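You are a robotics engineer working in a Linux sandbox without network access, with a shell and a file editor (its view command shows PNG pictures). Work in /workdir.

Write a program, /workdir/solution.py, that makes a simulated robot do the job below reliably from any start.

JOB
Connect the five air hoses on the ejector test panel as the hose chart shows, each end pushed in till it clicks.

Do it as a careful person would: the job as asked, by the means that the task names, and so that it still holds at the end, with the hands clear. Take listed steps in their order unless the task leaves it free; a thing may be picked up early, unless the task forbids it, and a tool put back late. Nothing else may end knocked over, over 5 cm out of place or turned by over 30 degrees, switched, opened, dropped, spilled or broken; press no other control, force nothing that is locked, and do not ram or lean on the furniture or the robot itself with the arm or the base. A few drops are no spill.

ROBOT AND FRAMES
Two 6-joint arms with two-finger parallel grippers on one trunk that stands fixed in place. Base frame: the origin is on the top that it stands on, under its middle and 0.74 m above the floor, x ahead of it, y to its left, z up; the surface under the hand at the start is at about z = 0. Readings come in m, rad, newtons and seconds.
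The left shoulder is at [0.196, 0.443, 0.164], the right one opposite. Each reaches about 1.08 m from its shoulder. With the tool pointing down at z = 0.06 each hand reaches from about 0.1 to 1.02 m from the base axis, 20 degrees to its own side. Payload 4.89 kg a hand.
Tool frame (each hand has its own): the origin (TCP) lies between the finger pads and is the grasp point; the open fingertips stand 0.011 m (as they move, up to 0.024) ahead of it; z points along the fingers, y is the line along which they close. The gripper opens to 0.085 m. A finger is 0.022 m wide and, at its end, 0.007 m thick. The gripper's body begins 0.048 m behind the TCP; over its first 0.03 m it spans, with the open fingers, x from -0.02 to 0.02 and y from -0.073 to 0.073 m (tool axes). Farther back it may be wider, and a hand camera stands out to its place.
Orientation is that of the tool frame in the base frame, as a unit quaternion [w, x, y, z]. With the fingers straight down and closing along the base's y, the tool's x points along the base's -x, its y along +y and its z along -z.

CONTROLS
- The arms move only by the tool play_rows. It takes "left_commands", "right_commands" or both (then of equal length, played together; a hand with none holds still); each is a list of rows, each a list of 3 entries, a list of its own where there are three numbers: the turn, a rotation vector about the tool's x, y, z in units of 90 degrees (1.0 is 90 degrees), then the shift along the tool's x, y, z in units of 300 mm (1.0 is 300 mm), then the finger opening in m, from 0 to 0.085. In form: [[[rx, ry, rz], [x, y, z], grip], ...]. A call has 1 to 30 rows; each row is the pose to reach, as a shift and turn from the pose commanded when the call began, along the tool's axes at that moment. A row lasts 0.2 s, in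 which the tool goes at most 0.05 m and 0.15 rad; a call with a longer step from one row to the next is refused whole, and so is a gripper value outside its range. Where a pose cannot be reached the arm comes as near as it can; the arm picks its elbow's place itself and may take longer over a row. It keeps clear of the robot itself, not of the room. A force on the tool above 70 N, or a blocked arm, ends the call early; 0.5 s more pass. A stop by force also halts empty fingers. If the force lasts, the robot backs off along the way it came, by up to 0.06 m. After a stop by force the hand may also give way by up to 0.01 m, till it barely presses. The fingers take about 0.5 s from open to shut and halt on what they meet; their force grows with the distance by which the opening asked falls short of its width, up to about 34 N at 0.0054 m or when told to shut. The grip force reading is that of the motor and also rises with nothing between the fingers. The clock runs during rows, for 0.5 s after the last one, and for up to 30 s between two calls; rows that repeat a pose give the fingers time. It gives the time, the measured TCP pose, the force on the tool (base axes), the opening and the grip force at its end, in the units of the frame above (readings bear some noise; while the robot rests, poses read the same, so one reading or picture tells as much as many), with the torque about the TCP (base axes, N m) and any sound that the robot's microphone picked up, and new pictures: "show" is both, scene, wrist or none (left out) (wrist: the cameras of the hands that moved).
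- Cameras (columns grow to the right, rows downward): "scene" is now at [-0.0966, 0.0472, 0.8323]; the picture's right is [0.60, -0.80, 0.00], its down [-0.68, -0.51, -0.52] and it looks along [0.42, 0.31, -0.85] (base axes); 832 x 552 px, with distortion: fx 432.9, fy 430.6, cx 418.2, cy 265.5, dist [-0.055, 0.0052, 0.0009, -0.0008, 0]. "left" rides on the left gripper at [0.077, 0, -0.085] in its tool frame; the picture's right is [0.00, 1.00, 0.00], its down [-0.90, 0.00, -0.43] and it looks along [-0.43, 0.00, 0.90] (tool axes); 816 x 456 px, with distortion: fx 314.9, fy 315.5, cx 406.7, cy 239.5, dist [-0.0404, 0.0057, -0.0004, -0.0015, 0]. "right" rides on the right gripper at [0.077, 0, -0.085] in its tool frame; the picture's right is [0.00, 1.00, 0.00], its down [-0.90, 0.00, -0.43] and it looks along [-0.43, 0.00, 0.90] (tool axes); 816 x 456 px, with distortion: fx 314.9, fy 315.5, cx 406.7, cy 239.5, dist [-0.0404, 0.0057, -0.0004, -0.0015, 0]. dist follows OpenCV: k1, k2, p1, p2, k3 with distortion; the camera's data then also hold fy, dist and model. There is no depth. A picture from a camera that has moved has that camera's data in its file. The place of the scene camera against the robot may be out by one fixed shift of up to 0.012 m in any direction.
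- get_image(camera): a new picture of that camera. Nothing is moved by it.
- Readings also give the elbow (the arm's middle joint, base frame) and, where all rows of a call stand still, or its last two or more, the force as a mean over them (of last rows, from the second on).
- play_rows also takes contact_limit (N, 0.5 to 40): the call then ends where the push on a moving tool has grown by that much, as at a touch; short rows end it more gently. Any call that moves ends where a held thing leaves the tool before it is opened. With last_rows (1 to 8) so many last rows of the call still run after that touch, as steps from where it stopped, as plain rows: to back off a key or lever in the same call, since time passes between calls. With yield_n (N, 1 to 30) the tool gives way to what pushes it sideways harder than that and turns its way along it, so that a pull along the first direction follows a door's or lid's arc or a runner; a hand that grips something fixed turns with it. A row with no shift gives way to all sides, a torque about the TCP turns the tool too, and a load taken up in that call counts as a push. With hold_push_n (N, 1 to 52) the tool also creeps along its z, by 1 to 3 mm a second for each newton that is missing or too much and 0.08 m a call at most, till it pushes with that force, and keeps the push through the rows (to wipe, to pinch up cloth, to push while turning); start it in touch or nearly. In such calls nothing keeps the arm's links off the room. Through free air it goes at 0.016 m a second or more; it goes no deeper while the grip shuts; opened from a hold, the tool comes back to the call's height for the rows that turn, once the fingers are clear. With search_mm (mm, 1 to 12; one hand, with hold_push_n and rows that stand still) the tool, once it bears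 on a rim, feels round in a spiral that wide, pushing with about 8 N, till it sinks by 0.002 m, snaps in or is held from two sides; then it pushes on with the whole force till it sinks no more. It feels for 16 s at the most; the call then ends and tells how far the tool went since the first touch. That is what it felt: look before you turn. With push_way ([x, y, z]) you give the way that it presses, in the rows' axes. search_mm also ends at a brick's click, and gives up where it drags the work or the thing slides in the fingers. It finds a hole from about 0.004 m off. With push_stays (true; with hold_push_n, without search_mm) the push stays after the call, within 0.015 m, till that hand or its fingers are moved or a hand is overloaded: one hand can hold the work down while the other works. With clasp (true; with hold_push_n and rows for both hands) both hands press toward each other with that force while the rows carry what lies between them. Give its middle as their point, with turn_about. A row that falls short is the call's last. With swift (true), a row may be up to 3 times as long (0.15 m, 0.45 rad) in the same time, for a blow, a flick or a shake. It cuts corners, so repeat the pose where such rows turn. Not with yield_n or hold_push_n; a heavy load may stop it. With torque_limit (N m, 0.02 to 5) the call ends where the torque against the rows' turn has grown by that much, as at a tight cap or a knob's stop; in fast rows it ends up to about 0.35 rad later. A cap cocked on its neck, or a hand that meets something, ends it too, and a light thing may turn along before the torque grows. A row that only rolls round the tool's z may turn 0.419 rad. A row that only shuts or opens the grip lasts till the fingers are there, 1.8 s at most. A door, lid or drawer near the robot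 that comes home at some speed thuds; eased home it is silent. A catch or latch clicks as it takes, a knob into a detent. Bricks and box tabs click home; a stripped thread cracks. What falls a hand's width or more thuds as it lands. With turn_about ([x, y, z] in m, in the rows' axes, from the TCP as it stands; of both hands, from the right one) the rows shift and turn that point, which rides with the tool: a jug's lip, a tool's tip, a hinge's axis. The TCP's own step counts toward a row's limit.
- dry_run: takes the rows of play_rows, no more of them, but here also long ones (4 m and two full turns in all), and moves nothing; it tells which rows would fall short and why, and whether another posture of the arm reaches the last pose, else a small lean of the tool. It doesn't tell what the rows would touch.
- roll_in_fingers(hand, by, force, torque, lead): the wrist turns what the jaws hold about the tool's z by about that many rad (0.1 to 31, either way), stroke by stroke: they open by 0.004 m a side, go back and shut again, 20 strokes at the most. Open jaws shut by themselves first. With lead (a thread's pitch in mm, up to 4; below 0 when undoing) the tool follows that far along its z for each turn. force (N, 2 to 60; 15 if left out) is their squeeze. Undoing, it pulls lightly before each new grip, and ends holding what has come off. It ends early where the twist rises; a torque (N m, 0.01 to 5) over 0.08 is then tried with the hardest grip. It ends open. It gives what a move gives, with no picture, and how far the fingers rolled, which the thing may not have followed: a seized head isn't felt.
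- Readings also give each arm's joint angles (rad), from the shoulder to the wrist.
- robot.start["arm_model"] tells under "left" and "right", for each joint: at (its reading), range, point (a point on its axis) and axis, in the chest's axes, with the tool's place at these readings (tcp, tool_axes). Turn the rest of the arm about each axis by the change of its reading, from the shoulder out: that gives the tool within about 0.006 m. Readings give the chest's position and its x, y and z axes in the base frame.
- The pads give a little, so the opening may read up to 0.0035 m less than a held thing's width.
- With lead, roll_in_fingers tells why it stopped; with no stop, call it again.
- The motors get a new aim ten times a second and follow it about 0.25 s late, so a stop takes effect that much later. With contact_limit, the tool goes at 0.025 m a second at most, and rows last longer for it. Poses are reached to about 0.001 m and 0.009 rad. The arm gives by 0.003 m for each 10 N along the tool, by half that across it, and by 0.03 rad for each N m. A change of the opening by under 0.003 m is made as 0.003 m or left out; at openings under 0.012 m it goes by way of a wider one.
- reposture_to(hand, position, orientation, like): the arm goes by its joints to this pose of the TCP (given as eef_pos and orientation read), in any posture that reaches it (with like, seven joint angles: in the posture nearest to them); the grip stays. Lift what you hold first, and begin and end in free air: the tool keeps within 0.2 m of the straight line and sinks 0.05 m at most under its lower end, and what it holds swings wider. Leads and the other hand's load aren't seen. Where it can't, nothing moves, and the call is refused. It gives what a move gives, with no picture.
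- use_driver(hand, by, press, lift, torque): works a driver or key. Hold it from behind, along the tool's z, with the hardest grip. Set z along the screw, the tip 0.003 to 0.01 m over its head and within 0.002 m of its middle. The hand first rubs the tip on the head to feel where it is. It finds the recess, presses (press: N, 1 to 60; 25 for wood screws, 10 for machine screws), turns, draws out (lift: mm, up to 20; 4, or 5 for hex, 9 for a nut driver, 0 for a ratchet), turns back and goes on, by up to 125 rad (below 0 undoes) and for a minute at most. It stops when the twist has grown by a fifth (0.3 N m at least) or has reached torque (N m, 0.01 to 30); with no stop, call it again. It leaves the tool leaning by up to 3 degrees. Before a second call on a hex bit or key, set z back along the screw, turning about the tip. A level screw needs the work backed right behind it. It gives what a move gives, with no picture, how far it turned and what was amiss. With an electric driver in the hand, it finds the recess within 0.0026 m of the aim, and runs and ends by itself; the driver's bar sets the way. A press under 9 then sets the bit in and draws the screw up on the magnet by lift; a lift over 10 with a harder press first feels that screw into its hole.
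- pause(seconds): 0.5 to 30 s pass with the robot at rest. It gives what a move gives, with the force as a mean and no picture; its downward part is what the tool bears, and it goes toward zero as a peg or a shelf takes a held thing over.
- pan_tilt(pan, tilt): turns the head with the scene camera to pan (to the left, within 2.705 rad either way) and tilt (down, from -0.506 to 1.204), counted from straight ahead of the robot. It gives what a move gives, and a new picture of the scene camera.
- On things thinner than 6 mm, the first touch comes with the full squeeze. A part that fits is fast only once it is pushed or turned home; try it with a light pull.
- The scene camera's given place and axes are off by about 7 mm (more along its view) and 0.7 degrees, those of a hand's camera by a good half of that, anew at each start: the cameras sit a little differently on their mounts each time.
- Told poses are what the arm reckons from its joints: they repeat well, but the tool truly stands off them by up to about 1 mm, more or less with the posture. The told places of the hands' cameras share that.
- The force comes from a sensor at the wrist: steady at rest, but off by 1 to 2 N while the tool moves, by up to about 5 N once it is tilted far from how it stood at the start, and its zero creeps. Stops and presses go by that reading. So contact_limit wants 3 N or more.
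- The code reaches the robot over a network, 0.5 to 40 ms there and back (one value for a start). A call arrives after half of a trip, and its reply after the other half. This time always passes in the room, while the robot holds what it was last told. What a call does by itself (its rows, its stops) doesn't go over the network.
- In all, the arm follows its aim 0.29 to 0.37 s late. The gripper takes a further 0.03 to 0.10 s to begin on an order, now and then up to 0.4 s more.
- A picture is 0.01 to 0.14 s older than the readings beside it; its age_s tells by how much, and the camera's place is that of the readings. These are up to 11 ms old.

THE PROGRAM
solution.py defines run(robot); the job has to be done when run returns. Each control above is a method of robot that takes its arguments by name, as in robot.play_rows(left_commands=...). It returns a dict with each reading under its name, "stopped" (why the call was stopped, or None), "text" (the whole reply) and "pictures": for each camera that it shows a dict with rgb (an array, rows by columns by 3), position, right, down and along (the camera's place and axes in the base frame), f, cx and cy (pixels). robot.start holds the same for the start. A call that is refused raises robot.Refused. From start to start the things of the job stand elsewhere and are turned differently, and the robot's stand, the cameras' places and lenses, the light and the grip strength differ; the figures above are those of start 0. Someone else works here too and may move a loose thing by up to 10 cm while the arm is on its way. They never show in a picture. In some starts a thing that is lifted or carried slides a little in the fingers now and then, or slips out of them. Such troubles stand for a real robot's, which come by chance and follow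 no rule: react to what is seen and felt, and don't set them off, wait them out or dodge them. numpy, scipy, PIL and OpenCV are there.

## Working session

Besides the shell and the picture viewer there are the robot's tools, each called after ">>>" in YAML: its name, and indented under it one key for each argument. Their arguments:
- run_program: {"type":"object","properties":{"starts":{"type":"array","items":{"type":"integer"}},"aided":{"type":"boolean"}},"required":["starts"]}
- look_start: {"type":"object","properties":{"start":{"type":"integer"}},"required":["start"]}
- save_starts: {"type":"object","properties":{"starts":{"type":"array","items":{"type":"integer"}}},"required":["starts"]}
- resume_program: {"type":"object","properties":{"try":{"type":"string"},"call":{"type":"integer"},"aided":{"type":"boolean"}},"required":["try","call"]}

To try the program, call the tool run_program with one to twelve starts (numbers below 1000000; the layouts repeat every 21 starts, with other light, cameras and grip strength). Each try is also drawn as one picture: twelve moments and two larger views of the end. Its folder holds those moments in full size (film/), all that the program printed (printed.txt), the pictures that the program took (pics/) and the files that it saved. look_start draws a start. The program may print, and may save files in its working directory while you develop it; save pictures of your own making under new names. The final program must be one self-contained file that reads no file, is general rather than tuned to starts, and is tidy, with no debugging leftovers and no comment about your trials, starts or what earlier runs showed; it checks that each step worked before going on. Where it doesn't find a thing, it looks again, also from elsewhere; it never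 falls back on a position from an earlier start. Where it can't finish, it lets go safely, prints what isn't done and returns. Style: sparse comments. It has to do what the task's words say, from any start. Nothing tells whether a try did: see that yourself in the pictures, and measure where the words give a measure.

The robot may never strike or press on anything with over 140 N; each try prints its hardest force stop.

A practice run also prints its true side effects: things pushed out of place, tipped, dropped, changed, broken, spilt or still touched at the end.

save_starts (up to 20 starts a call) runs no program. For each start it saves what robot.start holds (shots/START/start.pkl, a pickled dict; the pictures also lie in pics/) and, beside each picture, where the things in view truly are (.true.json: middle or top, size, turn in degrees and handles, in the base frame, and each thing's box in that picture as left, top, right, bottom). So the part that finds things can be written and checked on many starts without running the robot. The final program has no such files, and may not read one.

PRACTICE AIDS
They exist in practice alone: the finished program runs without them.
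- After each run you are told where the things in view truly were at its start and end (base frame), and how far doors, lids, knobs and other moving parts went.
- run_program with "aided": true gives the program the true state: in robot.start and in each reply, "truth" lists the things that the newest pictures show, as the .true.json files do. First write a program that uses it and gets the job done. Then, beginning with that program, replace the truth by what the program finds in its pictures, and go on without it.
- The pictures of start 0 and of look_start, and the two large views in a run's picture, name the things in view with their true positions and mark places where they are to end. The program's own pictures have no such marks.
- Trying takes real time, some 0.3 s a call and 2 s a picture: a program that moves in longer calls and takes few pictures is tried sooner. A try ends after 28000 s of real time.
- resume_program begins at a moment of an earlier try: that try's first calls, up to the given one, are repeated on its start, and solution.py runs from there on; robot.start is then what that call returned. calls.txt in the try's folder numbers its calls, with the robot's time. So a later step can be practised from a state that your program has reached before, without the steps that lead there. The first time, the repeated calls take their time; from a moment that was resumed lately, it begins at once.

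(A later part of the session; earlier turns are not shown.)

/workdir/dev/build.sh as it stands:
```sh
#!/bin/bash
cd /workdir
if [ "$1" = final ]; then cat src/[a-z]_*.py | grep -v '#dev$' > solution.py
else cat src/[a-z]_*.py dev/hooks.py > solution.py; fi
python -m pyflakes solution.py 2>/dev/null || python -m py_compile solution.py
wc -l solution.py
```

```bash
cd /workdir; sed -n 346,700p src/f_job.py; cat dev/hooks.py; cat dev/sum.sh dev/lg.sh
```

```text
        if not found:
            raise Setback(f"the {hose.colour} end in {port} is out of reach")
        grip = min(found, key=lambda grip: grip.cost + extra_cost(grip)
                   + 1.5 * sum(grip.roll @ roll > 0.85 for roll in self.shunned[port]))
        self.shunned[port].append(grip.roll)
        self.rise(HIGH)
        try:
            end, views = self.refine(end, grip)
        except Setback:
            self.inspect()
            raise
        self.take(end, grip, views)
        way, held = azimuth(arm.aim[1][:, 0]), self.held(hose.colour)
        for height in (held.centre[2] + TIP * held.axis[2] - room.port(port)[2], 0.012):
            arm.move(*upright(self.hold, room.port(port) + height * UP, way), step=0.002, turn=0.03, hold=2, loaded=True)
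            log('    draw', height, arm.load - self.unloaded, arm.width, arm.heard)  #dev
        arm.heard.discard("pop")
        if not self.holding() or norm(arm.load - self.unloaded) > 5:
            self.let_go([0 * UP])
            raise Setback(f"the {hose.colour} end is stuck in {port}")
        del room.plugged[port]
        self.latched.discard(port)
        self.dropped = True
        return way

    def reseat(self, hose, port):
        """Pushes in anew an end that stands in its port but has not clicked."""
        self.seat(hose, port, self.draw_out(hose, port, lambda grip: 0), 0.03, self.room.hoses[hose])

    def replug(self, hose, port):
        """Draws a first end out of its port again, by a grip from which its hose will fall better."""
        cleared, own = self.room.without(hose), self.room.hoses[hose]
        out, landings = azimuth(own[len(own) // 3] - own[0]), self.landings(cleared, [hose])
        hold = Hold(grip_pose(End("", 0 * UP, -UP), [1.0, 0, 0], LEANS[0], DEPTHS[0], 0.0)[2], LEANS[0])

        @functools.cache
        def outlook(way):
            flop = wrap(out - way - np.pi)
            costs = first_costs(cleared, hose.colour, landings, hold, np.clip(flop, -1.3, 1.3))
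            return min(costs.values(), default=20) + 5 * max(abs(flop) - 1.2, 0)

        self.draw_out(hose, port, lambda grip: outlook(round(azimuth(grip.roll), 3)))
        self.arm.room = cleared
        if self.setbacks[hose] % 4 == 3:
            self.shunned[hose.colour].append(self.lay_out(hose.colour))
        else:
            self.plug_first([hose], np.inf)

    def plug_first(self, hoses, bearable):
        """Lifts the held hose clear and plugs the held end in."""
        room, colour = self.room, hoses[0].colour
        if not self.rise(CARRY, 6):
            raise Setback(f"the {colour} hose caught on something")
        self.check_grip()
        port, way, out = self.present(colour, self.landings(room, hoses), bearable)
        hose = next(hose for hose in hoses if port in hose.ports)
        self.tried[port].append(out)
        self.seat(hose, port, way, 0.1, hanging_hose(plugged_end(room, port, colour), out))
        self.snags[hose], self.shunned[hose] = 0, []

    def landings(self, room, hoses):
        return {port: landing_costs(room, hose, port) + sum(
            2.5 * np.exp(-(wrap(AZIMUTHS - out) / 0.5) ** 2) for out in self.tried[port])
            for hose in hoses for port in hose.ports}

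    def carry_high(self, tip, way=None):
        """Brings the held end upright over tip; with no way given, by the least motion."""
        arm = self.arm
        if way is None:
            q = inverse(*upright(self.hold, tip, AZIMUTHS))
            free = self.room.clearance(q, 0.014) > 0.005
            way = AZIMUTHS[np.where(free, np.abs(q - arm.joints) @ JOINT_WEIGHTS, np.inf).argmin()]
        arrived = arm.travel(*upright(self.hold, tip, way), CARRY - 0.04, speed=0.7, hold=4)
        self.check_grip()
        return way if arrived else None

    def sight_flop(self, colour, way):
        """How far from straight ahead the held hose hangs; a turn of the hand tells it from the background."""
        arm, belief, home = self.arm, 0 * FLOPS, self.arm.aim
        tip = self.held(colour).centre - TIP * UP
        for pose in (upright(self.hold, tip, way + 0.3), upright(self.hold, tip, way - 0.3)):
            if self.room.clearance(inverse(*pose), 0.014) > 0.003:
                arm.move(*pose, turn=0.06, hold=4)
                scores = flop_scores(arm.look(), self.held(colour))
                belief = (scores - ((FLOPS[:, None] - FLOPS) / 0.5) ** 2).max(1)
                arm.move(*home, turn=0.06, hold=4)
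                break
        belief = belief + flop_scores(arm.look(), self.held(colour))
        log('   held', versus(self.held(colour)), true_flop(self, colour, way), 'belief', belief.max())  #dev
        return FLOPS[belief.argmax()]

    def present(self, colour, landings, bearable):
        """Holds a first end over the port, and in the way, from which its hose falls best."""
        spot, choice = self.room.place(TURNING_PLACE), None
        way = self.carry_high(spot)
        for tries_left in (3, 2, 1, 0):
            if way is None:
                break
            flop = self.sight_flop(colour, way)
            costs = first_costs(self.room, colour, landings, self.hold, flop)
            best = min(costs, key=costs.get, default=None)
            log('  flop', np.degrees(flop), 'now', choice, costs.get(choice), 'best', best, costs.get(best))  #dev
            if best is None or (choice and costs[best] > bearable):
                break
            if choice in costs and costs[choice] < (costs[best] + 0.6 if tries_left else bearable):
                return choice[0], way, way + np.pi + flop
            if choice:
                self.carry_high(spot)
            choice = best
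            self.carry_high(spot, AZIMUTHS[choice[1]])
            way = self.carry_high(self.room.port(choice[0]) * [1, 1, 0] + (CARRY - 0.04) * UP, AZIMUTHS[choice[1]])
        raise Setback(f"held by this end, the {colour} hose would fall out of reach")

    def follow_hose(self, hose, port):
        """Looks at the hose in a port from more and more sides; gives its other end and the views."""
        root = plugged_end(self.room, port, hose.colour)
        ring = root.centre * [1, 1, 0] + circle(0.17, 12) + 0.03 * UP
        views, expected = [], self.room.hoses[hose]
        for points, distance in ((np.vstack([expected[::6], expected[-1] + circle(0.04, 6) - 0.03 * UP]), 0.3),
                                 (ring, 0.4), (ring[:7], 0.33), (ring[6:], 0.33)):
            views = views[-3:] + self.survey(points, distance)
            if len(views) < 3:
                continue
            points, end, share = trace(views, root, self.room)
            log('  traced', share, end.centre, end.axis, versus(end))  #dev
            if share > 0.9 and (judge(views, end) > 0.3).sum() >= 2:
                self.room.hoses[hose] = points
                fitted, shares = fit_end(views, fit_end(views, end)[0])
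                log('  fitted', shares, versus(fitted))  #dev
                return fitted if sorted(shares)[-2] > 0.65 else end, views
        raise Setback(f"the hose in {port} could not be followed to its other end")

    def second_end(self, hose, first):
        """Plugs in the free end of a hose that sits in first."""
        arm, room, port = self.arm, self.room, fellow(hose, first)
        end, views = self.follow_hose(hose, first)
        own, lying = room.hoses[hose], lying_hoses(views, room)
        carries = {lean: Carry(room, hose, first, lean) for lean in LEANS}

        def planned(end):
            hoses = [clutter(lying, end), own[norm(own - end.centre) > 0.05], *carries[LEANS[0]].hoses]
            plan = plan_second(room, end, carries, hoses, self.shunned[hose])
            log('  plan second', plan and plan[0], 'out', np.degrees(azimuth(end.centre - room.port(first))), norm((end.centre - room.port(first))[:2]))  #dev
            if plan is None or plan[0] > 5.3 + 1.5 * self.setbacks[hose]:
                self.snags[hose] += 1
                raise Setback(f"the free end of the hose in {first} cannot be brought to {port}")
            return plan[1:]

        def slack():
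            log('      carry', arm.pose[0], arm.load - self.unloaded, norm(arm.load - self.unloaded))  #dev
            return norm(arm.load - self.unloaded) < 4 and self.holding() and "pop" not in arm.heard

        end, views = self.refine(end, planned(end)[0])
        grip, path = planned(end)
        self.shunned[hose].append(grip.roll)
        self.take(end, grip, views)
        if not arm.follow(path, 5, slack):
            self.check_grip()
            raise Setback(f"the {hose.colour} hose caught on something")
        way = azimuth(path[-1][1][:, 0])
        self.seat(hose, port, way, 0.05, seated_arch(room, hose))
        arm.room = room.with_hose(room.hoses[hose])
        end, _ = self.follow_hose(hose, port)
        log('  arc', 1000 * (end.centre - plugged_end(room, first, hose.colour).centre))  #dev

    def seat(self, hose, port, way, height, line):
        """Lowers the held end from height over a port, pushes it in and lets go; the hose then lies along line."""
        arm, colour, views = self.arm, hose.colour, []
        for above in (height, 0.018):
            arm.move(*upright(self.hold, self.room.port(port) + above * UP, way), step=0.012, hold=2)
            self.check_grip()
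            views.append(arm.look())
            log('   held', versus(self.held(colour)), true_flop(self, colour, way))  #dev
            self.hold = sight_hold(views[-1], self.hold, colour)
        mouth = sight_port(views, self.room.port(port))
        self.mouth = mouth; log('  seat', port, 'way', np.degrees(way), 'mouth-port', 1000 * (mouth - self.room.port(port)))  #dev
        p, R = upright(self.hold, mouth, way)
        arm.heard.discard("snap")
        trail = list(arm.trail)
        for ahead, aside in PECKS:
            log('    peck', ahead, aside)  #dev
            if self.push(p + ahead * heading(way) + aside * R[:, 1], R):
                break
            arm.move(np.r_[arm.pose[0][:2], max(arm.pose[0][2], p[2]) + 0.003], R, loaded=True)
            arm.trail = list(trail)
        else:
            raise Setback(f"the {colour} end did not find the bore of {port}")
        self.room.plugged[port], self.room.hoses[hose], self.dropped = colour, line, False
        if not self.clicked():
            self.rock(mouth)
        self.let_go(retreat(way, azimuth(line[len(line) // 2] - mouth)))
        if not self.clicked():
            raise Setback(f"the {colour} end did not click in {port}")
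        self.latched.add(port)
        print(f"the {colour} end clicked in {port}")

    def clicked(self):
        return "snap" in self.arm.heard

    def press(self, step):
        """One step down, giving way sideways; gives the force after it."""
        arm = self.arm
        arm.move(arm.aim[0] + 0.00017 * (arm.load - self.unloaded) * [1, 1, 0] - step * UP, hold=2, loaded=True)
        self.check_grip()
        return (arm.load - self.unloaded)[2]

    def push(self, p, R):
        """Presses the held end down through the pose p; False if it misses the bore."""
        arm = self.arm
        arm.move(p + 0.0025 * UP, R, step=0.006, hold=2)
        arm.settle(p + 0.0025 * UP, R)
        self.unloaded, force, touch, inside = arm.load, 0, None, False
        while force < FIRM and arm.pose[0][2] > p[2] - HOME_DEPTH - 0.002 and not self.clicked():
            force = self.press(0.001 if inside else 0.0013)
            moved = arm.pose[0] - p
            log('     push', 1000 * moved, arm.load - self.unloaded, arm.heard)  #dev
            if inside or self.clicked():
                continue
            if norm(moved[:2]) > 0.0035 or (force < 5 and moved[2] < (touch[0] - 0.003 if touch else -0.006)):
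                return False
            if touch is None and force > 2.5:
                touch = (moved[2], force)
            elif touch and force > max(8.5, touch[1] + 4):
                inside = touch[0] - moved[2] > 0.00012 * (force - touch[1])
                if not inside:
                    return False
        return inside or self.clicked()

    def rock(self, mouth):
        """Presses again with the hand leant to and fro, as the end may have turned in the fingers."""
        arm, leant = self.arm, 0.0
        for angle in (-0.08, 0.08, -0.16, 0.16, 0.0):
            p, R = arm.pose
            turn = rotation((angle - leant) * R[:, 1])
            p, R = mouth + turn @ (p - mouth), turn @ arm.aim[1]
            if self.clicked() or self.room.clearance(inverse(p + 0.004 * UP, R), 0.014) < -0.004:
                continue
            arm.move(p - 0.002 * UP, R, turn=0.04, hold=2, loaded=True)
            leant, force = angle, 0
            while force < FIRM and arm.pose[0][2] > p[2] - 0.002 and not self.clicked():
                force = self.press(0.001)
                log('     rock', angle, 1000 * (arm.pose[0] - p), arm.load - self.unloaded, arm.heard)  #dev

    def let_go(self, shifts):
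        arm = self.arm
        p, R = arm.pose
        arm.play([(p, R)], hold=1, loaded=True)
        arm.play([], grip=LOOSE - 0.002, hold=2)
        arm.play(chain([(p + shift, R) for shift in (0 * UP, *shifts)], 0.008, 0.1), hold=1)
        self.standoff = None
        self.rise(HIGH)

    def recover(self):
        """Takes what the hand holds back to where it came from, and lets go."""
        arm = self.arm
        arm.aim = arm.pose
        if arm.grip == 0:
            if arm.trail and (arm.width < 0.003 or not arm.follow(arm.trail[::-1], 10)):
                self.standoff = None
            arm.play([], grip=LOOSE + 0.006, hold=3)
        if self.standoff:
            arm.follow([self.standoff], 15)
        self.standoff = None
        self.rise(HIGH)
        arm.play([], grip=LOOSE)

    def inspect(self):
        """Looks at the ends that were plugged in, and forgets those that are not home."""
        room, popped = self.room, "pop" in self.arm.heard
        self.arm.heard.clear()
        plugs = {port: plugged_end(room, port, colour) for port, colour in room.plugged.items()}
        for distance in (0.26, 0.32, 0.22) if plugs else ():
            views = self.survey(np.array([end.centre + s * UP for end in plugs.values() for s in (-0.009, 0.02)]),
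                                distance, 4)
            count = len(self.latched)
            for port, end in plugs.items():
                empty = any(find_bore(view, room.port(port), 0.001) is not None for view in views)
                fitted, shares = fit_end(views, end)
                seen = sum(share > 0.65 for share in shares) >= 2
                log('  inspect', port, empty, seen, 1000 * (fitted.centre - end.centre), np.round(shares, 2))  #dev
                if empty and not seen:
                    room.plugged.pop(port, None)
                if (empty and not seen) or (popped and seen and fitted.centre[2] > end.centre[2] + 0.0025):
                    self.latched.discard(port)
            if not popped or len(self.latched) < count:
                break
        for hose in self.hoses:
            if not set(hose.ports) & set(room.plugged):
                room.hoses.pop(hose, None)

    def undone(self):
        return [hose for hose in self.hoses if not set(hose.ports) <= self.latched]

    def work(self):
        for _ in range(MOST_STEPS):
            todo = [hose for hose in self.undone() if self.setbacks[hose] < SETBACKS_PER_HOSE]
            if not todo:
                break
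            hoses = next_hoses(self.room, [hose for hose in todo if hose in self.room.hoses] or todo)
            hose = hoses[0]
            ports = sorted((port for port in hose.ports if port in self.room.plugged), key=self.latched.__contains__)
            log('STEP', hose, ports, self.snags[hose])  #dev
            try:
                if not ports:
                    self.first_end(hoses)
                elif ports[0] not in self.latched:
                    self.reseat(hose, ports[0])
                elif self.snags[hose] > 1:
                    self.replug(hose, ports[0])
                else:
                    self.second_end(hose, ports[0])
                if "pop" in self.arm.heard or not self.undone():
                    self.inspect()
            except (Setback, self.robot.Refused) as setback:
                print(setback)
                log('SETBACK', setback); DEV['setbacks'] = DEV.get('setbacks', 0) + 1  #dev
                if DEV['setbacks'] > 7: return  #dev
                self.setbacks[hose] += 1
                self.snags[hose] += 1
                self.recover()
                if "pop" in self.arm.heard or self.setbacks[hose] > 2:
                    self.inspect()

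    def finish(self):
        self.recover()
        self.arm.travel(*forward(LEFT_REST), HIGH)
        for hose in self.undone():
            print(f"not done: the {hose.colour} hose from {hose.ports[0]} to {hose.ports[1]}")
        if self.hoses and not self.undone():
            print("all five hoses are connected")


def run(robot):
    job = Job(robot)
    try:
        job.park_right_arm()
        job.locate_panel()
        job.study_chart()
        job.arm.play([], grip=LOOSE)
        job.work()
    except (Setback, robot.Refused) as setback:
        print(f"not done: {setback}")
    job.finish()
    log('DONE', len(job.latched), 'setbacks', DEV.get('setbacks', 0))  #dev


# ---- dev hooks
import pickle, time, traceback
np.set_printoptions(precision=4, suppress=True, linewidth=200)
DEV = {'n': 0, 'truth': [], 'calls': 0, 't': 0.0}
def fmt(x):
    if isinstance(x, (float, np.floating)): return f'{x:.4f}'
    if isinstance(x, (list, tuple)): return '(' + ', '.join(fmt(v) for v in x) + ')'
    return str(x)
def log(*a):
    with open('log.txt', 'a') as f: print(f"[{DEV['calls']} {DEV['t']:.0f}s p{DEV['n']}]", *[fmt(x) for x in a], file=f)
_listen = Arm.listen
def listen(self, reply):
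    DEV['calls'] += 1; DEV['t'] = reply['time_s']
    _listen(self, reply)
    with open('force.txt','a') as f: print(DEV['calls'], reply['time_s'], self.grip, self.width, int('left_mean force' in reply), *self.pose[0], *self.pose[1].ravel(), *self.force, *reply['left_moment'], [fr.name for fr in traceback.extract_stack() if fr.name in ('tour','take','follow','push','seat','present','let_go','recover','rise')][-1:] or ['-'], file=f)
    keys = ('time_s', 'left_', 'right_', 'chest', 'head', 'left joints', 'right joints')
    odd = [l for l in reply['text'].split('\n') if l.strip() and not l.startswith(keys)]
    odd = [l for l in odd if not l.startswith('stopped')]
    if odd or reply['stopped']: log('      !!', str(reply['stopped'])[:45], odd, self.pose[0], 'F', self.force, 'M', np.array(reply['left_moment']))
    if DEV.get('scene') and self.grip == 0 and 'push' not in [f.name for f in traceback.extract_stack()]:
        pic = self.robot.get_image(camera='scene')['pictures']['scene']['rgb']
        cv2.imwrite(f"s_{DEV['calls']:03d}.png", pic[:, :, ::-1])
        pic = self.robot.get_image(camera='left')['pictures']['left']['rgb']
        cv2.imwrite(f"w_{DEV['calls']:03d}.png", pic[:, :, ::-1])
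        log('      at', self.pose[0], 'F', self.force, 'M', np.array(reply['left_moment']), 'q', np.degrees(self.joints).round())
Arm.listen = listen
def look(self):
    r = self.robot.get_image(camera='left')
    DEV['n'] += 1; DEV['calls'] += 1
    pic = dict(r['pictures']['left'])
    DEV['truth'] = [t for t in r.get('truth') or [] if t['name'].endswith('hose end')] + DEV['truth'][:0]
    DEV.setdefault('recent', []).append(DEV['truth'])
    small = dict(pic); small['rgb'] = cv2.imencode('.png', pic['rgb'])[1]
    pickle.dump(dict(pic=small, pose=self.pose, width=self.width, truth=r.get('truth'), mount=self.mount, origin=self.room.origin, yaw=self.room.yaw,
                     limit=self.room.swing_limit, plugged=dict(self.room.plugged), latched=set(DEV["job"].latched), hoses={tuple(k): v for k, v in self.room.hoses.items()}, joints=self.joints, hold=tuple(DEV['job'].hold or ())), open(f"v_{DEV['n']:03d}.pkl", 'wb'))
    return View(pic, self.mount, self.pose, self.width)
Arm.look = look
_init = Job.__init__
def init(self, robot):
    _init(self, robot); DEV['job'] = self
Job.__init__ = init
def truths(colour, n=3):
    return [t for ts in DEV.get('recent', [])[::-1][:n] for t in ts if t['name'].startswith(colour)]
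def versus(end):
    ts = [t for t in truths(end.colour) if norm(np.array(t['centre']) - end.centre) < 0.03]
    if not ts: return 'no truth'
    t = ts[0]
    return f"err {np.round(1000 * (end.centre - t['centre']), 1)} yaw {np.degrees(azimuth(end.axis)):.0f}/{t.get('yaw')} tilt {np.degrees(np.arccos(-end.axis[2])):.1f}/{t.get('tilt')}"
def true_flop(job, colour, way):
    c = job.held(colour).centre
    out = []
    for t in truths(colour, 1):
        d = np.array(t['centre']) - c
        if 0.03 < norm(d) < 0.26: out.append(f"true flop {np.degrees(wrap(azimuth(d) - way - np.pi)):.0f} reach {norm(d[:2]):.3f} dz {d[2]:.3f}")
    return out
#!/bin/bash
# summary of runs
for d in /workdir/runs/$1*; do echo "== $d"; grep -E "SETBACK|DONE|Error|!!|shoulder|wiggle|peck" $d/log.txt | grep -v "None (heard: snap)" | grep -v "peck 0.0000 0.0000" | cut -c1-${2:-200} | head -${3:-30}; done
#!/bin/bash
# lg.sh RUN from to  (call numbers)
awk -v a=${2:-0} -v b=${3:-99999} '{n=substr($1,2)+0; if(n>=a&&n<=b) print}' /workdir/runs/$1/log.txt | grep -vE "${4:-push|   held|sight|found|rise|peck 0.0000 0.0000|refine|fitted}" | sed -e 's/(stopped in row.*)//' -e 's/the force on the tool changed by as much as was asked; the commanded pose now lies on the row.s line, as far along as the tool got/FORCE/' | cut -c1-${5:-210}
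```

```bash
cd /workdir; dev/build.sh
```

```text
1920 solution.py
```

>>> run_program:
  starts: [151,167,162,168,152,130]
  aided: true

```text
start 151: the program ran to its end; ended at 1035 s after 560 calls; force stops 0; side effects: none; picture: runs/045_start151/film.png
truly, at the start (base frame, m): black hose middle [0.466, 0.7, 0.004]; black hose end middle [0.339, 0.744, 0.007], turned -108.0 degrees; black hose end middle [0.595, 0.662, 0.007], turned -108.0 degrees; blue hose middle [0.3, 0.664, 0.008]; blue hose end middle [0.18, 0.725, 0.007], turned 61.0 degrees; blue hose end middle [0.421, 0.606, 0.007], turned 66.0 degrees; yellow hose middle [0.312, 0.657, 0.004]; yellow hose end middle [0.178, 0.645, 0.007], turned -83.0 degrees; yellow hose end middle [0.445, 0.67, 0.007], turned -86.0 degrees; blue hose middle [0.302, 0.126, 0.004]; blue hose end middle [0.18, 0.182, 0.006], turned -114.0 degrees; blue hose end middle [0.426, 0.075, 0.006], turned -114.0 degrees; yellow hose middle [0.403, 0.15, 0.004]; yellow hose end middle [0.281, 0.205, 0.007], turned -113.0 degrees; yellow hose end middle [0.528, 0.101, 0.007], turned -113.0 degrees; yellow cloth middle [0.344, -0.187, 0.021], its own corners [[0.382, -0.146, 0.055], [0.292, -0.112, 0.03], [0.294, -0.246, 0.005], [0.382, -0.28, 0.014]], 29% lying open
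truly, at the end (base frame, m): black hose middle [0.378, 0.443, 0.144]; black hose end middle [0.393, 0.488, 0.073], turned 173.0 degrees; black hose end middle [0.37, 0.403, 0.07], turned -143.0 degrees; blue hose middle [0.335, 0.323, 0.136]; blue hose end middle [0.345, 0.268, 0.063], turned 68.0 degrees; blue hose end middle [0.32, 0.379, 0.069], turned -22.0 degrees; yellow hose middle [0.27, 0.32, 0.137]; yellow hose end middle [0.27, 0.379, 0.069], turned 135.0 degrees; yellow hose end middle [0.275, 0.267, 0.064], turned -135.0 degrees; blue hose middle [0.334, 0.482, 0.136]; blue hose end middle [0.344, 0.537, 0.063], turned -7.0 degrees; blue hose end middle [0.321, 0.426, 0.069], turned -160.0 degrees; yellow hose middle [0.274, 0.482, 0.137]; yellow hose end middle [0.27, 0.426, 0.069], turned 63.0 degrees; yellow hose end middle [0.275, 0.538, 0.063], turned -12.0 degrees; yellow cloth middle [0.344, -0.187, 0.021], its own corners [[0.382, -0.146, 0.055], [0.292, -0.112, 0.03], [0.294, -0.246, 0.005], [0.382, -0.28, 0.014]], 29% lying open
the yellow end clicked in 2B
the yellow end clicked in RIGHT BACK
the yellow end clicked in 1B
the yellow end clicked in LEFT BACK
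the blue end clicked in 2A
the blue end clicked in RIGHT OUT
the blue end clicked in LEFT OUT
the blue end clicked in 1A
the black end clicked in AIR
the black end clicked in P
all five hoses are connected

start 167: the program ran to its end; ended at 1327 s after 730 calls; force stops 0; side effects: none; picture: runs/045_start167/film.png
truly, at the start (base frame, m): black hose middle [0.4, 0.782, 0.004]; black hose end middle [0.267, 0.799, 0.007], turned -96.0 degrees; black hose end middle [0.534, 0.771, 0.007], turned -96.0 degrees; blue hose middle [0.26, 0.657, 0.007]; blue hose end middle [0.131, 0.692, 0.006], turned -104.0 degrees; blue hose end middle [0.39, 0.621, 0.012], turned -107.0 degrees; yellow hose middle [0.361, 0.713, 0.004]; yellow hose end middle [0.23, 0.744, 0.006], turned -100.0 degrees; yellow hose end middle [0.491, 0.68, 0.006], turned -107.0 degrees; blue hose middle [0.361, 0.138, 0.004]; blue hose end middle [0.229, 0.162, 0.006], turned -99.0 degrees; blue hose end middle [0.494, 0.12, 0.006], turned -99.0 degrees; yellow hose middle [0.306, 0.231, 0.004]; yellow hose end middle [0.173, 0.213, 0.007], turned -81.0 degrees; yellow cloth middle [0.294, -0.137, 0.021], its own corners [[0.333, -0.096, 0.055], [0.243, -0.061, 0.03], [0.244, -0.195, 0.005], [0.332, -0.23, 0.014]], 29% lying open; laundry tray middle [0.226, -0.205, 0.015], turned -90.0 degrees
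truly, at the end (base frame, m): black hose middle [0.339, 0.491, 0.144]; black hose end middle [0.321, 0.452, 0.07], turned -2.0 degrees; black hose end middle [0.343, 0.538, 0.073], turned -3.0 degrees; blue hose middle [0.287, 0.531, 0.136]; blue hose end middle [0.269, 0.476, 0.069], turned -22.0 degrees; blue hose end middle [0.295, 0.587, 0.064], turned -52.0 degrees; yellow hose middle [0.222, 0.533, 0.138]; yellow hose end middle [0.224, 0.587, 0.063], turned -111.0 degrees; yellow hose end middle [0.22, 0.477, 0.069], turned -131.0 degrees; blue hose middle [0.281, 0.375, 0.136]; blue hose end middle [0.294, 0.317, 0.063], turned -24.0 degrees; blue hose end middle [0.271, 0.428, 0.069], turned -147.0 degrees; yellow hose middle [0.224, 0.372, 0.138]; yellow hose end middle [0.224, 0.317, 0.064], turned -17.0 degrees; yellow hose end middle [0.22, 0.429, 0.07], turned -74.0 degrees; yellow cloth middle [0.294, -0.137, 0.021], its own corners [[0.333, -0.096, 0.055], [0.243, -0.061, 0.03], [0.244, -0.195, 0.005], [0.332, -0.23, 0.014]], 29% lying open
the yellow end clicked in LEFT BACK
the free end of the hose in LEFT BACK cannot be brought to 1B
the yellow end clicked in LEFT BACK
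the yellow end clicked in 1B
the blue end clicked in LEFT OUT
the free end of the hose in LEFT OUT cannot be brought to 1A
the blue end clicked in 1A
the blue end clicked in LEFT OUT
the black end clicked in AIR
the black end clicked in P
the yellow end clicked in RIGHT BACK
the yellow end clicked in 2B
the blue end clicked in RIGHT OUT
the free end of the hose in RIGHT OUT cannot be brought to 2A
the blue end clicked in RIGHT OUT
the blue end clicked in 2A
all five hoses are connected

start 162: the program ran to its end; ended at 1435 s after 773 calls; force stops 0; side effects: none; picture: runs/045_start162/film.png
truly, at the start (base frame, m): black hose middle [0.22, 0.78, 0.004]; black hose end middle [0.087, 0.769, 0.006], turned -86.0 degrees; black hose end middle [0.352, 0.805, 0.007], turned -79.0 degrees; blue hose middle [0.226, 0.697, 0.004]; blue hose end middle [0.092, 0.709, 0.006], turned -94.0 degrees; blue hose end middle [0.36, 0.691, 0.006], turned -94.0 degrees; yellow hose middle [0.313, 0.77, 0.007]; yellow hose end middle [0.198, 0.839, 0.007], turned -116.0 degrees; yellow hose end middle [0.426, 0.696, 0.007], turned -125.0 degrees; blue hose middle [0.205, 0.162, 0.004]; blue hose end middle [0.079, 0.208, 0.006], turned -109.0 degrees; blue hose end middle [0.334, 0.122, 0.006], turned -109.0 degrees; yellow hose middle [0.268, 0.204, 0.004]; yellow hose end middle [0.134, 0.205, 0.007], turned -89.0 degrees; yellow hose end middle [0.403, 0.208, 0.007], turned -89.0 degrees; yellow cloth middle [0.294, -0.137, 0.021], its own corners [[0.333, -0.096, 0.055], [0.243, -0.061, 0.03], [0.244, -0.195, 0.005], [0.332, -0.23, 0.014]], 29% lying open
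truly, at the end (base frame, m): black hose middle [0.343, 0.482, 0.138]; black hose end middle [0.344, 0.536, 0.074], turned 155.0 degrees; black hose end middle [0.319, 0.452, 0.07], turned 46.0 degrees; blue hose middle [0.284, 0.533, 0.137]; blue hose end middle [0.295, 0.588, 0.064], turned -177.0 degrees; blue hose end middle [0.27, 0.476, 0.07], turned 118.0 degrees; yellow hose middle [0.228, 0.533, 0.136]; yellow hose end middle [0.221, 0.477, 0.069], turned 88.0 degrees; yellow hose end middle [0.225, 0.588, 0.063], turned 4.0 degrees; blue hose middle [0.286, 0.373, 0.137]; blue hose end middle [0.294, 0.318, 0.063], turned -79.0 degrees; blue hose end middle [0.27, 0.428, 0.069], turned -55.0 degrees; yellow hose middle [0.22, 0.376, 0.137]; yellow hose end middle [0.22, 0.429, 0.069], turned 94.0 degrees; yellow hose end middle [0.224, 0.318, 0.063], turned 117.0 degrees; yellow cloth middle [0.294, -0.137, 0.021], its own corners [[0.333, -0.096, 0.055], [0.243, -0.061, 0.03], [0.244, -0.195, 0.005], [0.332, -0.23, 0.014]], 29% lying open
the yellow end clicked in LEFT BACK
the yellow end clicked in 1B
the blue end clicked in LEFT OUT
the free end of the hose in LEFT OUT cannot be brought to 1A
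the blue end clicked in 1A
the blue end clicked in LEFT OUT
the black end clicked in P
the black end clicked in AIR
the yellow end clicked in RIGHT BACK
the free end of the hose in RIGHT BACK cannot be brought to 2B
the yellow end clicked in RIGHT BACK
the yellow end clicked in 2B
the blue end clicked in RIGHT OUT
the free end of the hose in RIGHT OUT cannot be brought to 2A
the blue end clicked in RIGHT OUT
the blue end clicked in 2A
all five hoses are connected

start 168: the program ran to its end; ended at 1085 s after 591 calls; force stops 0; side effects: none; picture: runs/045_start168/film.png
truly, at the start (base frame, m): black hose middle [0.442, 0.795, 0.004]; black hose end middle [0.309, 0.78, 0.007], turned -82.0 degrees; black hose end middle [0.575, 0.816, 0.007], turned -82.0 degrees; blue hose middle [0.296, 0.665, 0.004]; blue hose end middle [0.163, 0.687, 0.006], turned -98.0 degrees; blue hose end middle [0.429, 0.649, 0.006], turned -98.0 degrees; yellow hose middle [0.45, 0.725, 0.004]; yellow hose end middle [0.316, 0.721, 0.007], turned -87.0 degrees; yellow hose end middle [0.584, 0.735, 0.007], turned -87.0 degrees; blue hose middle [0.377, 0.142, 0.004]; blue hose end middle [0.243, 0.138, 0.006], turned -87.0 degrees; blue hose end middle [0.511, 0.152, 0.006], turned -87.0 degrees; yellow hose middle [0.31, 0.217, 0.004]; yellow hose end middle [0.179, 0.244, 0.007], turned -100.0 degrees; yellow hose end middle [0.443, 0.195, 0.007], turned -100.0 degrees; yellow cloth middle [0.344, -0.137, 0.021], its own corners [[0.382, -0.096, 0.055], [0.292, -0.062, 0.03], [0.294, -0.196, 0.005], [0.382, -0.23, 0.014]], 29% lying open
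truly, at the end (base frame, m): black hose middle [0.378, 0.493, 0.144]; black hose end middle [0.393, 0.538, 0.074], turned 166.0 degrees; black hose end middle [0.37, 0.453, 0.07], turned -148.0 degrees; blue hose middle [0.33, 0.372, 0.137]; blue hose end middle [0.32, 0.429, 0.069], turned 162.0 degrees; blue hose end middle [0.345, 0.318, 0.064], turned -159.0 degrees; yellow hose middle [0.272, 0.371, 0.137]; yellow hose end middle [0.27, 0.429, 0.069], turned 169.0 degrees; yellow hose end middle [0.275, 0.318, 0.063], turned -150.0 degrees; blue hose middle [0.335, 0.533, 0.136]; blue hose end middle [0.344, 0.588, 0.063], turned -3.0 degrees; blue hose end middle [0.321, 0.476, 0.07], turned -162.0 degrees; yellow hose middle [0.271, 0.532, 0.137]; yellow hose end middle [0.27, 0.476, 0.069], turned 76.0 degrees; yellow hose end middle [0.275, 0.588, 0.064], turned -52.0 degrees; yellow cloth middle [0.344, -0.137, 0.021], its own corners [[0.382, -0.096, 0.055], [0.292, -0.062, 0.03], [0.294, -0.196, 0.005], [0.382, -0.23, 0.014]], 29% lying open
the yellow end clicked in 2B
the yellow end clicked in RIGHT BACK
the yellow end clicked in 1B
the yellow end clicked in LEFT BACK
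the blue end clicked in 2A
the blue end clicked in RIGHT OUT
the blue end clicked in LEFT OUT
the blue end clicked in 1A
the black end clicked in AIR
the black end clicked in P
all five hoses are connected

start 152: the program ran to its end; ended at 1043 s after 556 calls; force stops 0; side effects: none; picture: runs/045_start152/film.png
truly, at the start (base frame, m): black hose middle [0.44, 0.693, 0.004]; black hose end middle [0.306, 0.684, 0.007], turned -86.0 degrees; black hose end middle [0.573, 0.712, 0.006], turned -82.0 degrees; blue hose middle [0.471, 0.576, 0.004]; blue hose end middle [0.337, 0.565, 0.006], turned -84.0 degrees; blue hose end middle [0.604, 0.594, 0.006], turned -84.0 degrees; yellow hose middle [0.296, 0.663, 0.009]; yellow hose end middle [0.169, 0.62, 0.006], turned -71.0 degrees; yellow hose end middle [0.419, 0.716, 0.007], turned -65.0 degrees; blue hose middle [0.252, 0.149, 0.008]; blue hose end middle [0.128, 0.201, 0.006], turned -112.0 degrees; blue hose end middle [0.378, 0.104, 0.007], turned -108.0 degrees; yellow hose middle [0.289, 0.118, 0.004]; yellow hose end middle [0.16, 0.082, 0.007], turned -74.0 degrees; yellow hose end middle [0.417, 0.158, 0.007], turned -74.0 degrees; yellow cloth middle [0.344, -0.237, 0.021], its own corners [[0.382, -0.196, 0.055], [0.292, -0.162, 0.03], [0.294, -0.296, 0.005], [0.382, -0.33, 0.014]], 29% lying open
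truly, at the end (base frame, m): black hose middle [0.379, 0.391, 0.143]; black hose end middle [0.393, 0.438, 0.073], turned 169.0 degrees; black hose end middle [0.37, 0.352, 0.069], turned -116.0 degrees; blue hose middle [0.329, 0.271, 0.136]; blue hose end middle [0.32, 0.329, 0.069], turned 132.0 degrees; blue hose end middle [0.345, 0.218, 0.063], turned -128.0 degrees; yellow hose middle [0.27, 0.27, 0.138]; yellow hose end middle [0.27, 0.328, 0.07], turned 119.0 degrees; yellow hose end middle [0.275, 0.218, 0.064], turned -107.0 degrees; blue hose middle [0.324, 0.425, 0.134]; blue hose end middle [0.344, 0.487, 0.064], turned 10.0 degrees; blue hose end middle [0.321, 0.376, 0.07], turned -113.0 degrees; yellow hose middle [0.265, 0.424, 0.133]; yellow hose end middle [0.274, 0.487, 0.063], turned 9.0 degrees; yellow hose end middle [0.271, 0.376, 0.07], turned -95.0 degrees; yellow cloth middle [0.344, -0.237, 0.021], its own corners [[0.382, -0.196, 0.055], [0.292, -0.162, 0.03], [0.294, -0.296, 0.005], [0.382, -0.33, 0.014]], 29% lying open
the yellow end clicked in 2B
the yellow end clicked in RIGHT BACK
the yellow end clicked in LEFT BACK
the yellow end clicked in 1B
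the blue end clicked in 2A
the blue end clicked in RIGHT OUT
the blue end clicked in LEFT OUT
the blue end clicked in 1A
the black end clicked in AIR
the black end clicked in P
all five hoses are connected

start 130: the program ran to its end; ended at 1095 s after 573 calls; force stops 0; side effects: none; picture: runs/045_start130/film.png
truly, at the start (base frame, m): black hose middle [0.466, 0.7, 0.004]; black hose end middle [0.339, 0.744, 0.007], turned -108.0 degrees; black hose end middle [0.595, 0.662, 0.007], turned -108.0 degrees; blue hose middle [0.3, 0.664, 0.008]; blue hose end middle [0.18, 0.725, 0.007], turned 61.0 degrees; blue hose end middle [0.421, 0.606, 0.007], turned 66.0 degrees; yellow hose middle [0.312, 0.657, 0.004]; yellow hose end middle [0.178, 0.645, 0.007], turned -83.0 degrees; yellow hose end middle [0.445, 0.67, 0.007], turned -86.0 degrees; blue hose middle [0.302, 0.126, 0.004]; blue hose end middle [0.18, 0.182, 0.006], turned -114.0 degrees; blue hose end middle [0.426, 0.075, 0.006], turned -114.0 degrees; yellow hose middle [0.403, 0.15, 0.004]; yellow hose end middle [0.281, 0.205, 0.007], turned -113.0 degrees; yellow hose end middle [0.528, 0.101, 0.007], turned -113.0 degrees; hose chart middle [0.642, 0.402, 0.133], turned -90.0 degrees
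truly, at the end (base frame, m): black hose middle [0.378, 0.443, 0.144]; black hose end middle [0.393, 0.488, 0.073], turned -173.0 degrees; black hose end middle [0.37, 0.402, 0.069], turned -147.0 degrees; blue hose middle [0.335, 0.483, 0.136]; blue hose end middle [0.344, 0.538, 0.064], turned -28.0 degrees; blue hose end middle [0.32, 0.427, 0.07], turned 66.0 degrees; yellow hose middle [0.269, 0.316, 0.136]; yellow hose end middle [0.27, 0.378, 0.069], turned 142.0 degrees; yellow hose end middle [0.275, 0.267, 0.063], turned -157.0 degrees; blue hose middle [0.339, 0.324, 0.136]; blue hose end middle [0.32, 0.378, 0.069], turned -19.0 degrees; blue hose end middle [0.345, 0.268, 0.063], turned 102.0 degrees; yellow hose middle [0.275, 0.482, 0.136]; yellow hose end middle [0.27, 0.426, 0.069], turned 73.0 degrees; yellow hose end middle [0.275, 0.538, 0.063], turned -13.0 degrees; yellow cloth middle [0.344, -0.187, 0.021], its own corners [[0.382, -0.146, 0.055], [0.292, -0.112, 0.03], [0.294, -0.246, 0.005], [0.382, -0.28, 0.014]], 29% lying open
the yellow end clicked in 2B
the yellow end clicked in RIGHT BACK
the yellow end clicked in 1B
the yellow end clicked in LEFT BACK
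the blue end clicked in LEFT OUT
the blue end clicked in 1A
the blue end clicked in 2A
the blue end clicked in RIGHT OUT
the black end clicked in AIR
the black end clicked in P
all five hoses are connected
```

```bash
cd /workdir; mkdir -p dev/snap045; cp src/*.py dev/snap045/; dev/sum.sh 045 220; grep -h "rise barred" runs/045*/log.txt
```

```text
== /workdir/runs/045_start130
[131 245s p39]       !! stopped in row 8 (left hand): the force on th () [0.2975 0.198  0.0262] F [ 0.25 -1.11  4.73] M [0.19 0.25 0.01]
[400 777s p100]       !! stopped in row 7 (left hand): the force on th () [0.3474 0.3111 0.0996] F [-1.9 -0.5 -2.5] M [ 0.36 -0.21 -0.23]
[572 1095s p141] DONE 10 setbacks 0
== /workdir/runs/045_start151
[559 1035s p140] DONE 10 setbacks 0
== /workdir/runs/045_start152
[555 1043s p140] DONE 10 setbacks 0
== /workdir/runs/045_start162
[166 333s p44]     peck -0.0022 0.0000
[176 345s p44]     peck 0.0022 0.0000
[184 355s p44]     peck -0.0044 0.0000
[213 404s p47] SETBACK the free end of the hose in LEFT OUT cannot be brought to 1A
[228 430s p51]       !! None (heard: pop) [0.3054 0.5936 0.1015] F [1.66 0.97 0.07] M [-0.15  0.14 -0.04]
[383 719s p88]       !! stopped in row 8 (left hand): the force on th () [0.3804 0.2831 0.0378] F [ 0.58 -0.64  1.79] M [ 0.04  0.01 -0.02]
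[435 811s p100]       !! stopped in row 8 (left hand): the force on th () [0.3876 0.2086 0.0262] F [-1.4   0.23  4.49] M [ 0.09 -0.01  0.01]
[462 871s p107]     peck -0.0022 0.0000
[487 907s p110] SETBACK the free end of the hose in RIGHT BACK cannot be brought to 2B
[502 933s p114]       !! None (heard: pop) [0.2311 0.3063 0.1012] F [ 0.44  0.23 -1.76] M [0.03 0.14 0.03]
[652 1211s p148] SETBACK the free end of the hose in RIGHT OUT cannot be brought to 2A
[667 1238s p152]       !! None (heard: pop) [0.2977 0.3039 0.1027] F [-0.16  0.02 -1.2 ] M [0.06 0.02 0.01]
[748 1386s p167]       !! stopped in row 14 (left hand): the force on t () [0.3736 0.492  0.1622] F [ 0.9  1.5 -0.2] M [-0.17  0.17  0.07]
[772 1436s p177] DONE 10 setbacks 3
== /workdir/runs/045_start167
[73 144s p22] SETBACK the free end of the hose in LEFT BACK cannot be brought to 1B
[88 170s p26]       !! None (heard: pop) [0.2202 0.5999 0.1031] F [-1.88  1.38  0.94] M [-0.11 -0.16  0.03]
[194 366s p50]       !! stopped in row 8 (left hand): the force on th () [0.1437 0.6852 0.0246] F [-0.49 -2.68 -0.11] M [ 0.34  0.03 -0.19]
[239 459s p60] SETBACK the free end of the hose in LEFT OUT cannot be brought to 1A
[254 484s p64]       !! None (heard: pop) [0.3079 0.5904 0.1007] F [-1.44 -0.24 -0.39] M [ 0.06 -0.27  0.  ]
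[520 962s p128]       !! stopped in row 8 (left hand): the force on th () [0.3876 0.3784 0.0337] F [ 3.33 -5.78 -0.12] M [0.72 0.32 0.24]
[547 1001s p131]       !! stopped in row 5 (left hand): the force on th () [0.2826 0.4045 0.0898] F [-0.4 -2.   1.8] M [ 0.36 -0.06 -0.15]
[616 1129s p150] SETBACK the free end of the hose in RIGHT OUT cannot be brought to 2A
[631 1156s p154]       !! None (heard: pop) [0.2982 0.3038 0.1025] F [ 2.33 -3.41 -1.9 ] M [0.52 0.34 0.16]
[729 1327s p176] DONE 10 setbacks 3
== /workdir/runs/045_start168
[27 52s p12]       !! stopped in row 8 (left hand): the force on th () [0.3332 0.7233 0.0245] F [-0.01  0.92  3.16] M [-0.14 -0.21  0.07]
[56 111s p19]     peck -0.0022 0.0000
[146 265s p40]       !! stopped in row 8 (left hand): the force on th () [0.1975 0.2423 0.023 ] F [1.76 0.4  2.67] M [-0.12 -0.04  0.05]
[215 393s p56]     peck -0.0022 0.0000
[267 498s p65]       !! stopped in row 8 (left hand): the force on th () [0.1799 0.6861 0.0248] F [1.5  0.58 5.78] M [-0.22 -0.06  0.15]
[295 558s p72]     peck -0.0022 0.0000
[383 709s p93]       !! stopped in row 8 (left hand): the force on th () [0.2619 0.1411 0.0228] F [2.33 0.79 7.  ] M [-0.12 -0.04  0.08]
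[590 1085s p142] DONE 10 setbacks 0
[400 777s p100]    rise barred [0.3474 0.3111 0.0996] [-1.9 -0.5 -2.5]
[748 1386s p167]    rise barred [0.3736 0.492  0.1622] [ 0.9  1.5 -0.2]
[547 1001s p131]    rise barred [0.2826 0.4045 0.0898] [-0.4 -2.   1.8]
```

View /workdir/runs/045_start162/film.png

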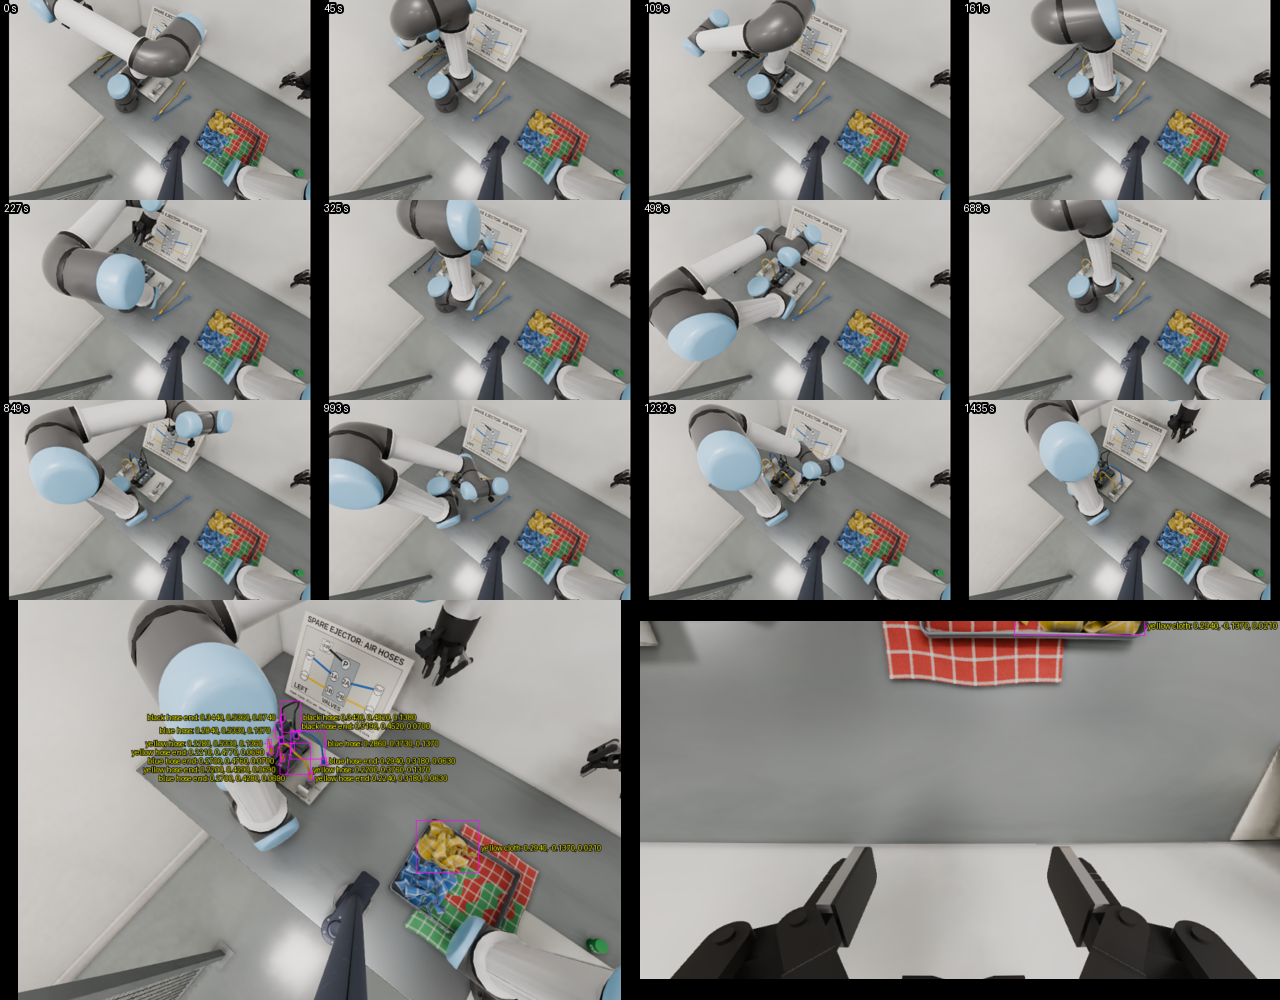

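```bash
cd /workdir; dev/build.sh final; awk 'length>120{print FILENAME":"FNR": "length": "$0}' solution.py; python -m pyflakes solution.py; python -m pycodestyle --max-line-length=120 solution.py 2>&1 | head; grep -c '"""' solution.py; grep -n '#' solution.py | grep -v -- '-----'; cat dev/ed.py; python - <<'E'
import re,ast
src=open('/workdir/solution.py').read()
t=ast.parse(src)
names=set()
for n in ast.walk(t):
    if isinstance(n,(ast.FunctionDef,ast.ClassDef)): names.add(n.name)
for n in t.body:
    if isinstance(n,ast.Assign):
        for x in ast.walk(n.targets[0]):
            if isinstance(x,ast.Name): names.add(x.id)
for n in sorted(names):
    if len(re.findall(r'\b'+n+r'\b',src))<2: print('unused',n)
for f in ast.walk(t):
    if isinstance(f,ast.FunctionDef):
        st={x.id for x in ast.walk(f) if isinstance(x,ast.Name) and isinstance(x.ctx,ast.Store)}|{a.arg for a in f.args.args}
        ld={x.id for x in ast.walk(f) if isinstance(x,ast.Name) and isinstance(x.ctx,ast.Load)}
        u=st-ld-{'_','self'}
        if u: print(f.name,u)
E
```

```text
1831 solution.py
solution.py:385: 123:                 self.trail += part[:np.argmin([norm(at - p) + 0.1 * norm(turn_between(turned, R)) for at, turned in part])]
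solution.py:1033: 122:         cost += 8 * fence(room, self.pivot, tips[:, :, :1], self.hoses) + 800 * np.maximum(0.012 - room.to_panel(tips), 0)
solution.py:1461: 124:                 options += [(grip.cost + 3 * tries + 20 * self.dropped * room.to_panel(end.centre), tries, end, grip, hoses)
solution.py:1520: 121:             arm.move(*upright(self.hold, room.port(port) + height * UP, way), step=0.002, turn=0.03, hold=2, loaded=True)
python3.13: No module named pycodestyle
79
18:# The panel's frame lies on the table under port P, x toward the chart.
30:# Places along a hose end, from its middle toward its tip.
191:# Boxes in the panel's frame: x from, x to, y from, y to, top.
733:        # The unknowns: a shift, a tilt, and how far each picture's blur swells the outline.
867:# How an end lies in the hand: its centre in the tool's frame, and its lean from the tool's z.
1036:        # The swing round the pivot is unrolled to three quarters of a turn each way.
1060:        # A hose stays free of twist if its end turns twice as far as it swings.
1241:    # The near part of the hose already bends toward the same side.
1245:    # Far to the side only the middle of the hose is in the picture.
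class F:
    def __init__(s,n): s.p='/workdir/src/'+n; s.t=open(s.p).read()
    def sub(s,a,b):
        assert s.t.count(a)==1,(s.t.count(a),a)
        s.t=s.t.replace(a,b); return s
    def span(s,a,b,new):
        i=s.t.index(a); j=s.t.index(b,i); s.t=s.t[:i]+new+s.t[j:]; return s
    def __enter__(s): return s
    def __exit__(s,e,*a):
        if e is None: open(s.p,'w').write(s.t)
exits {'cost'}
python3.13: No module named pyflakes
```

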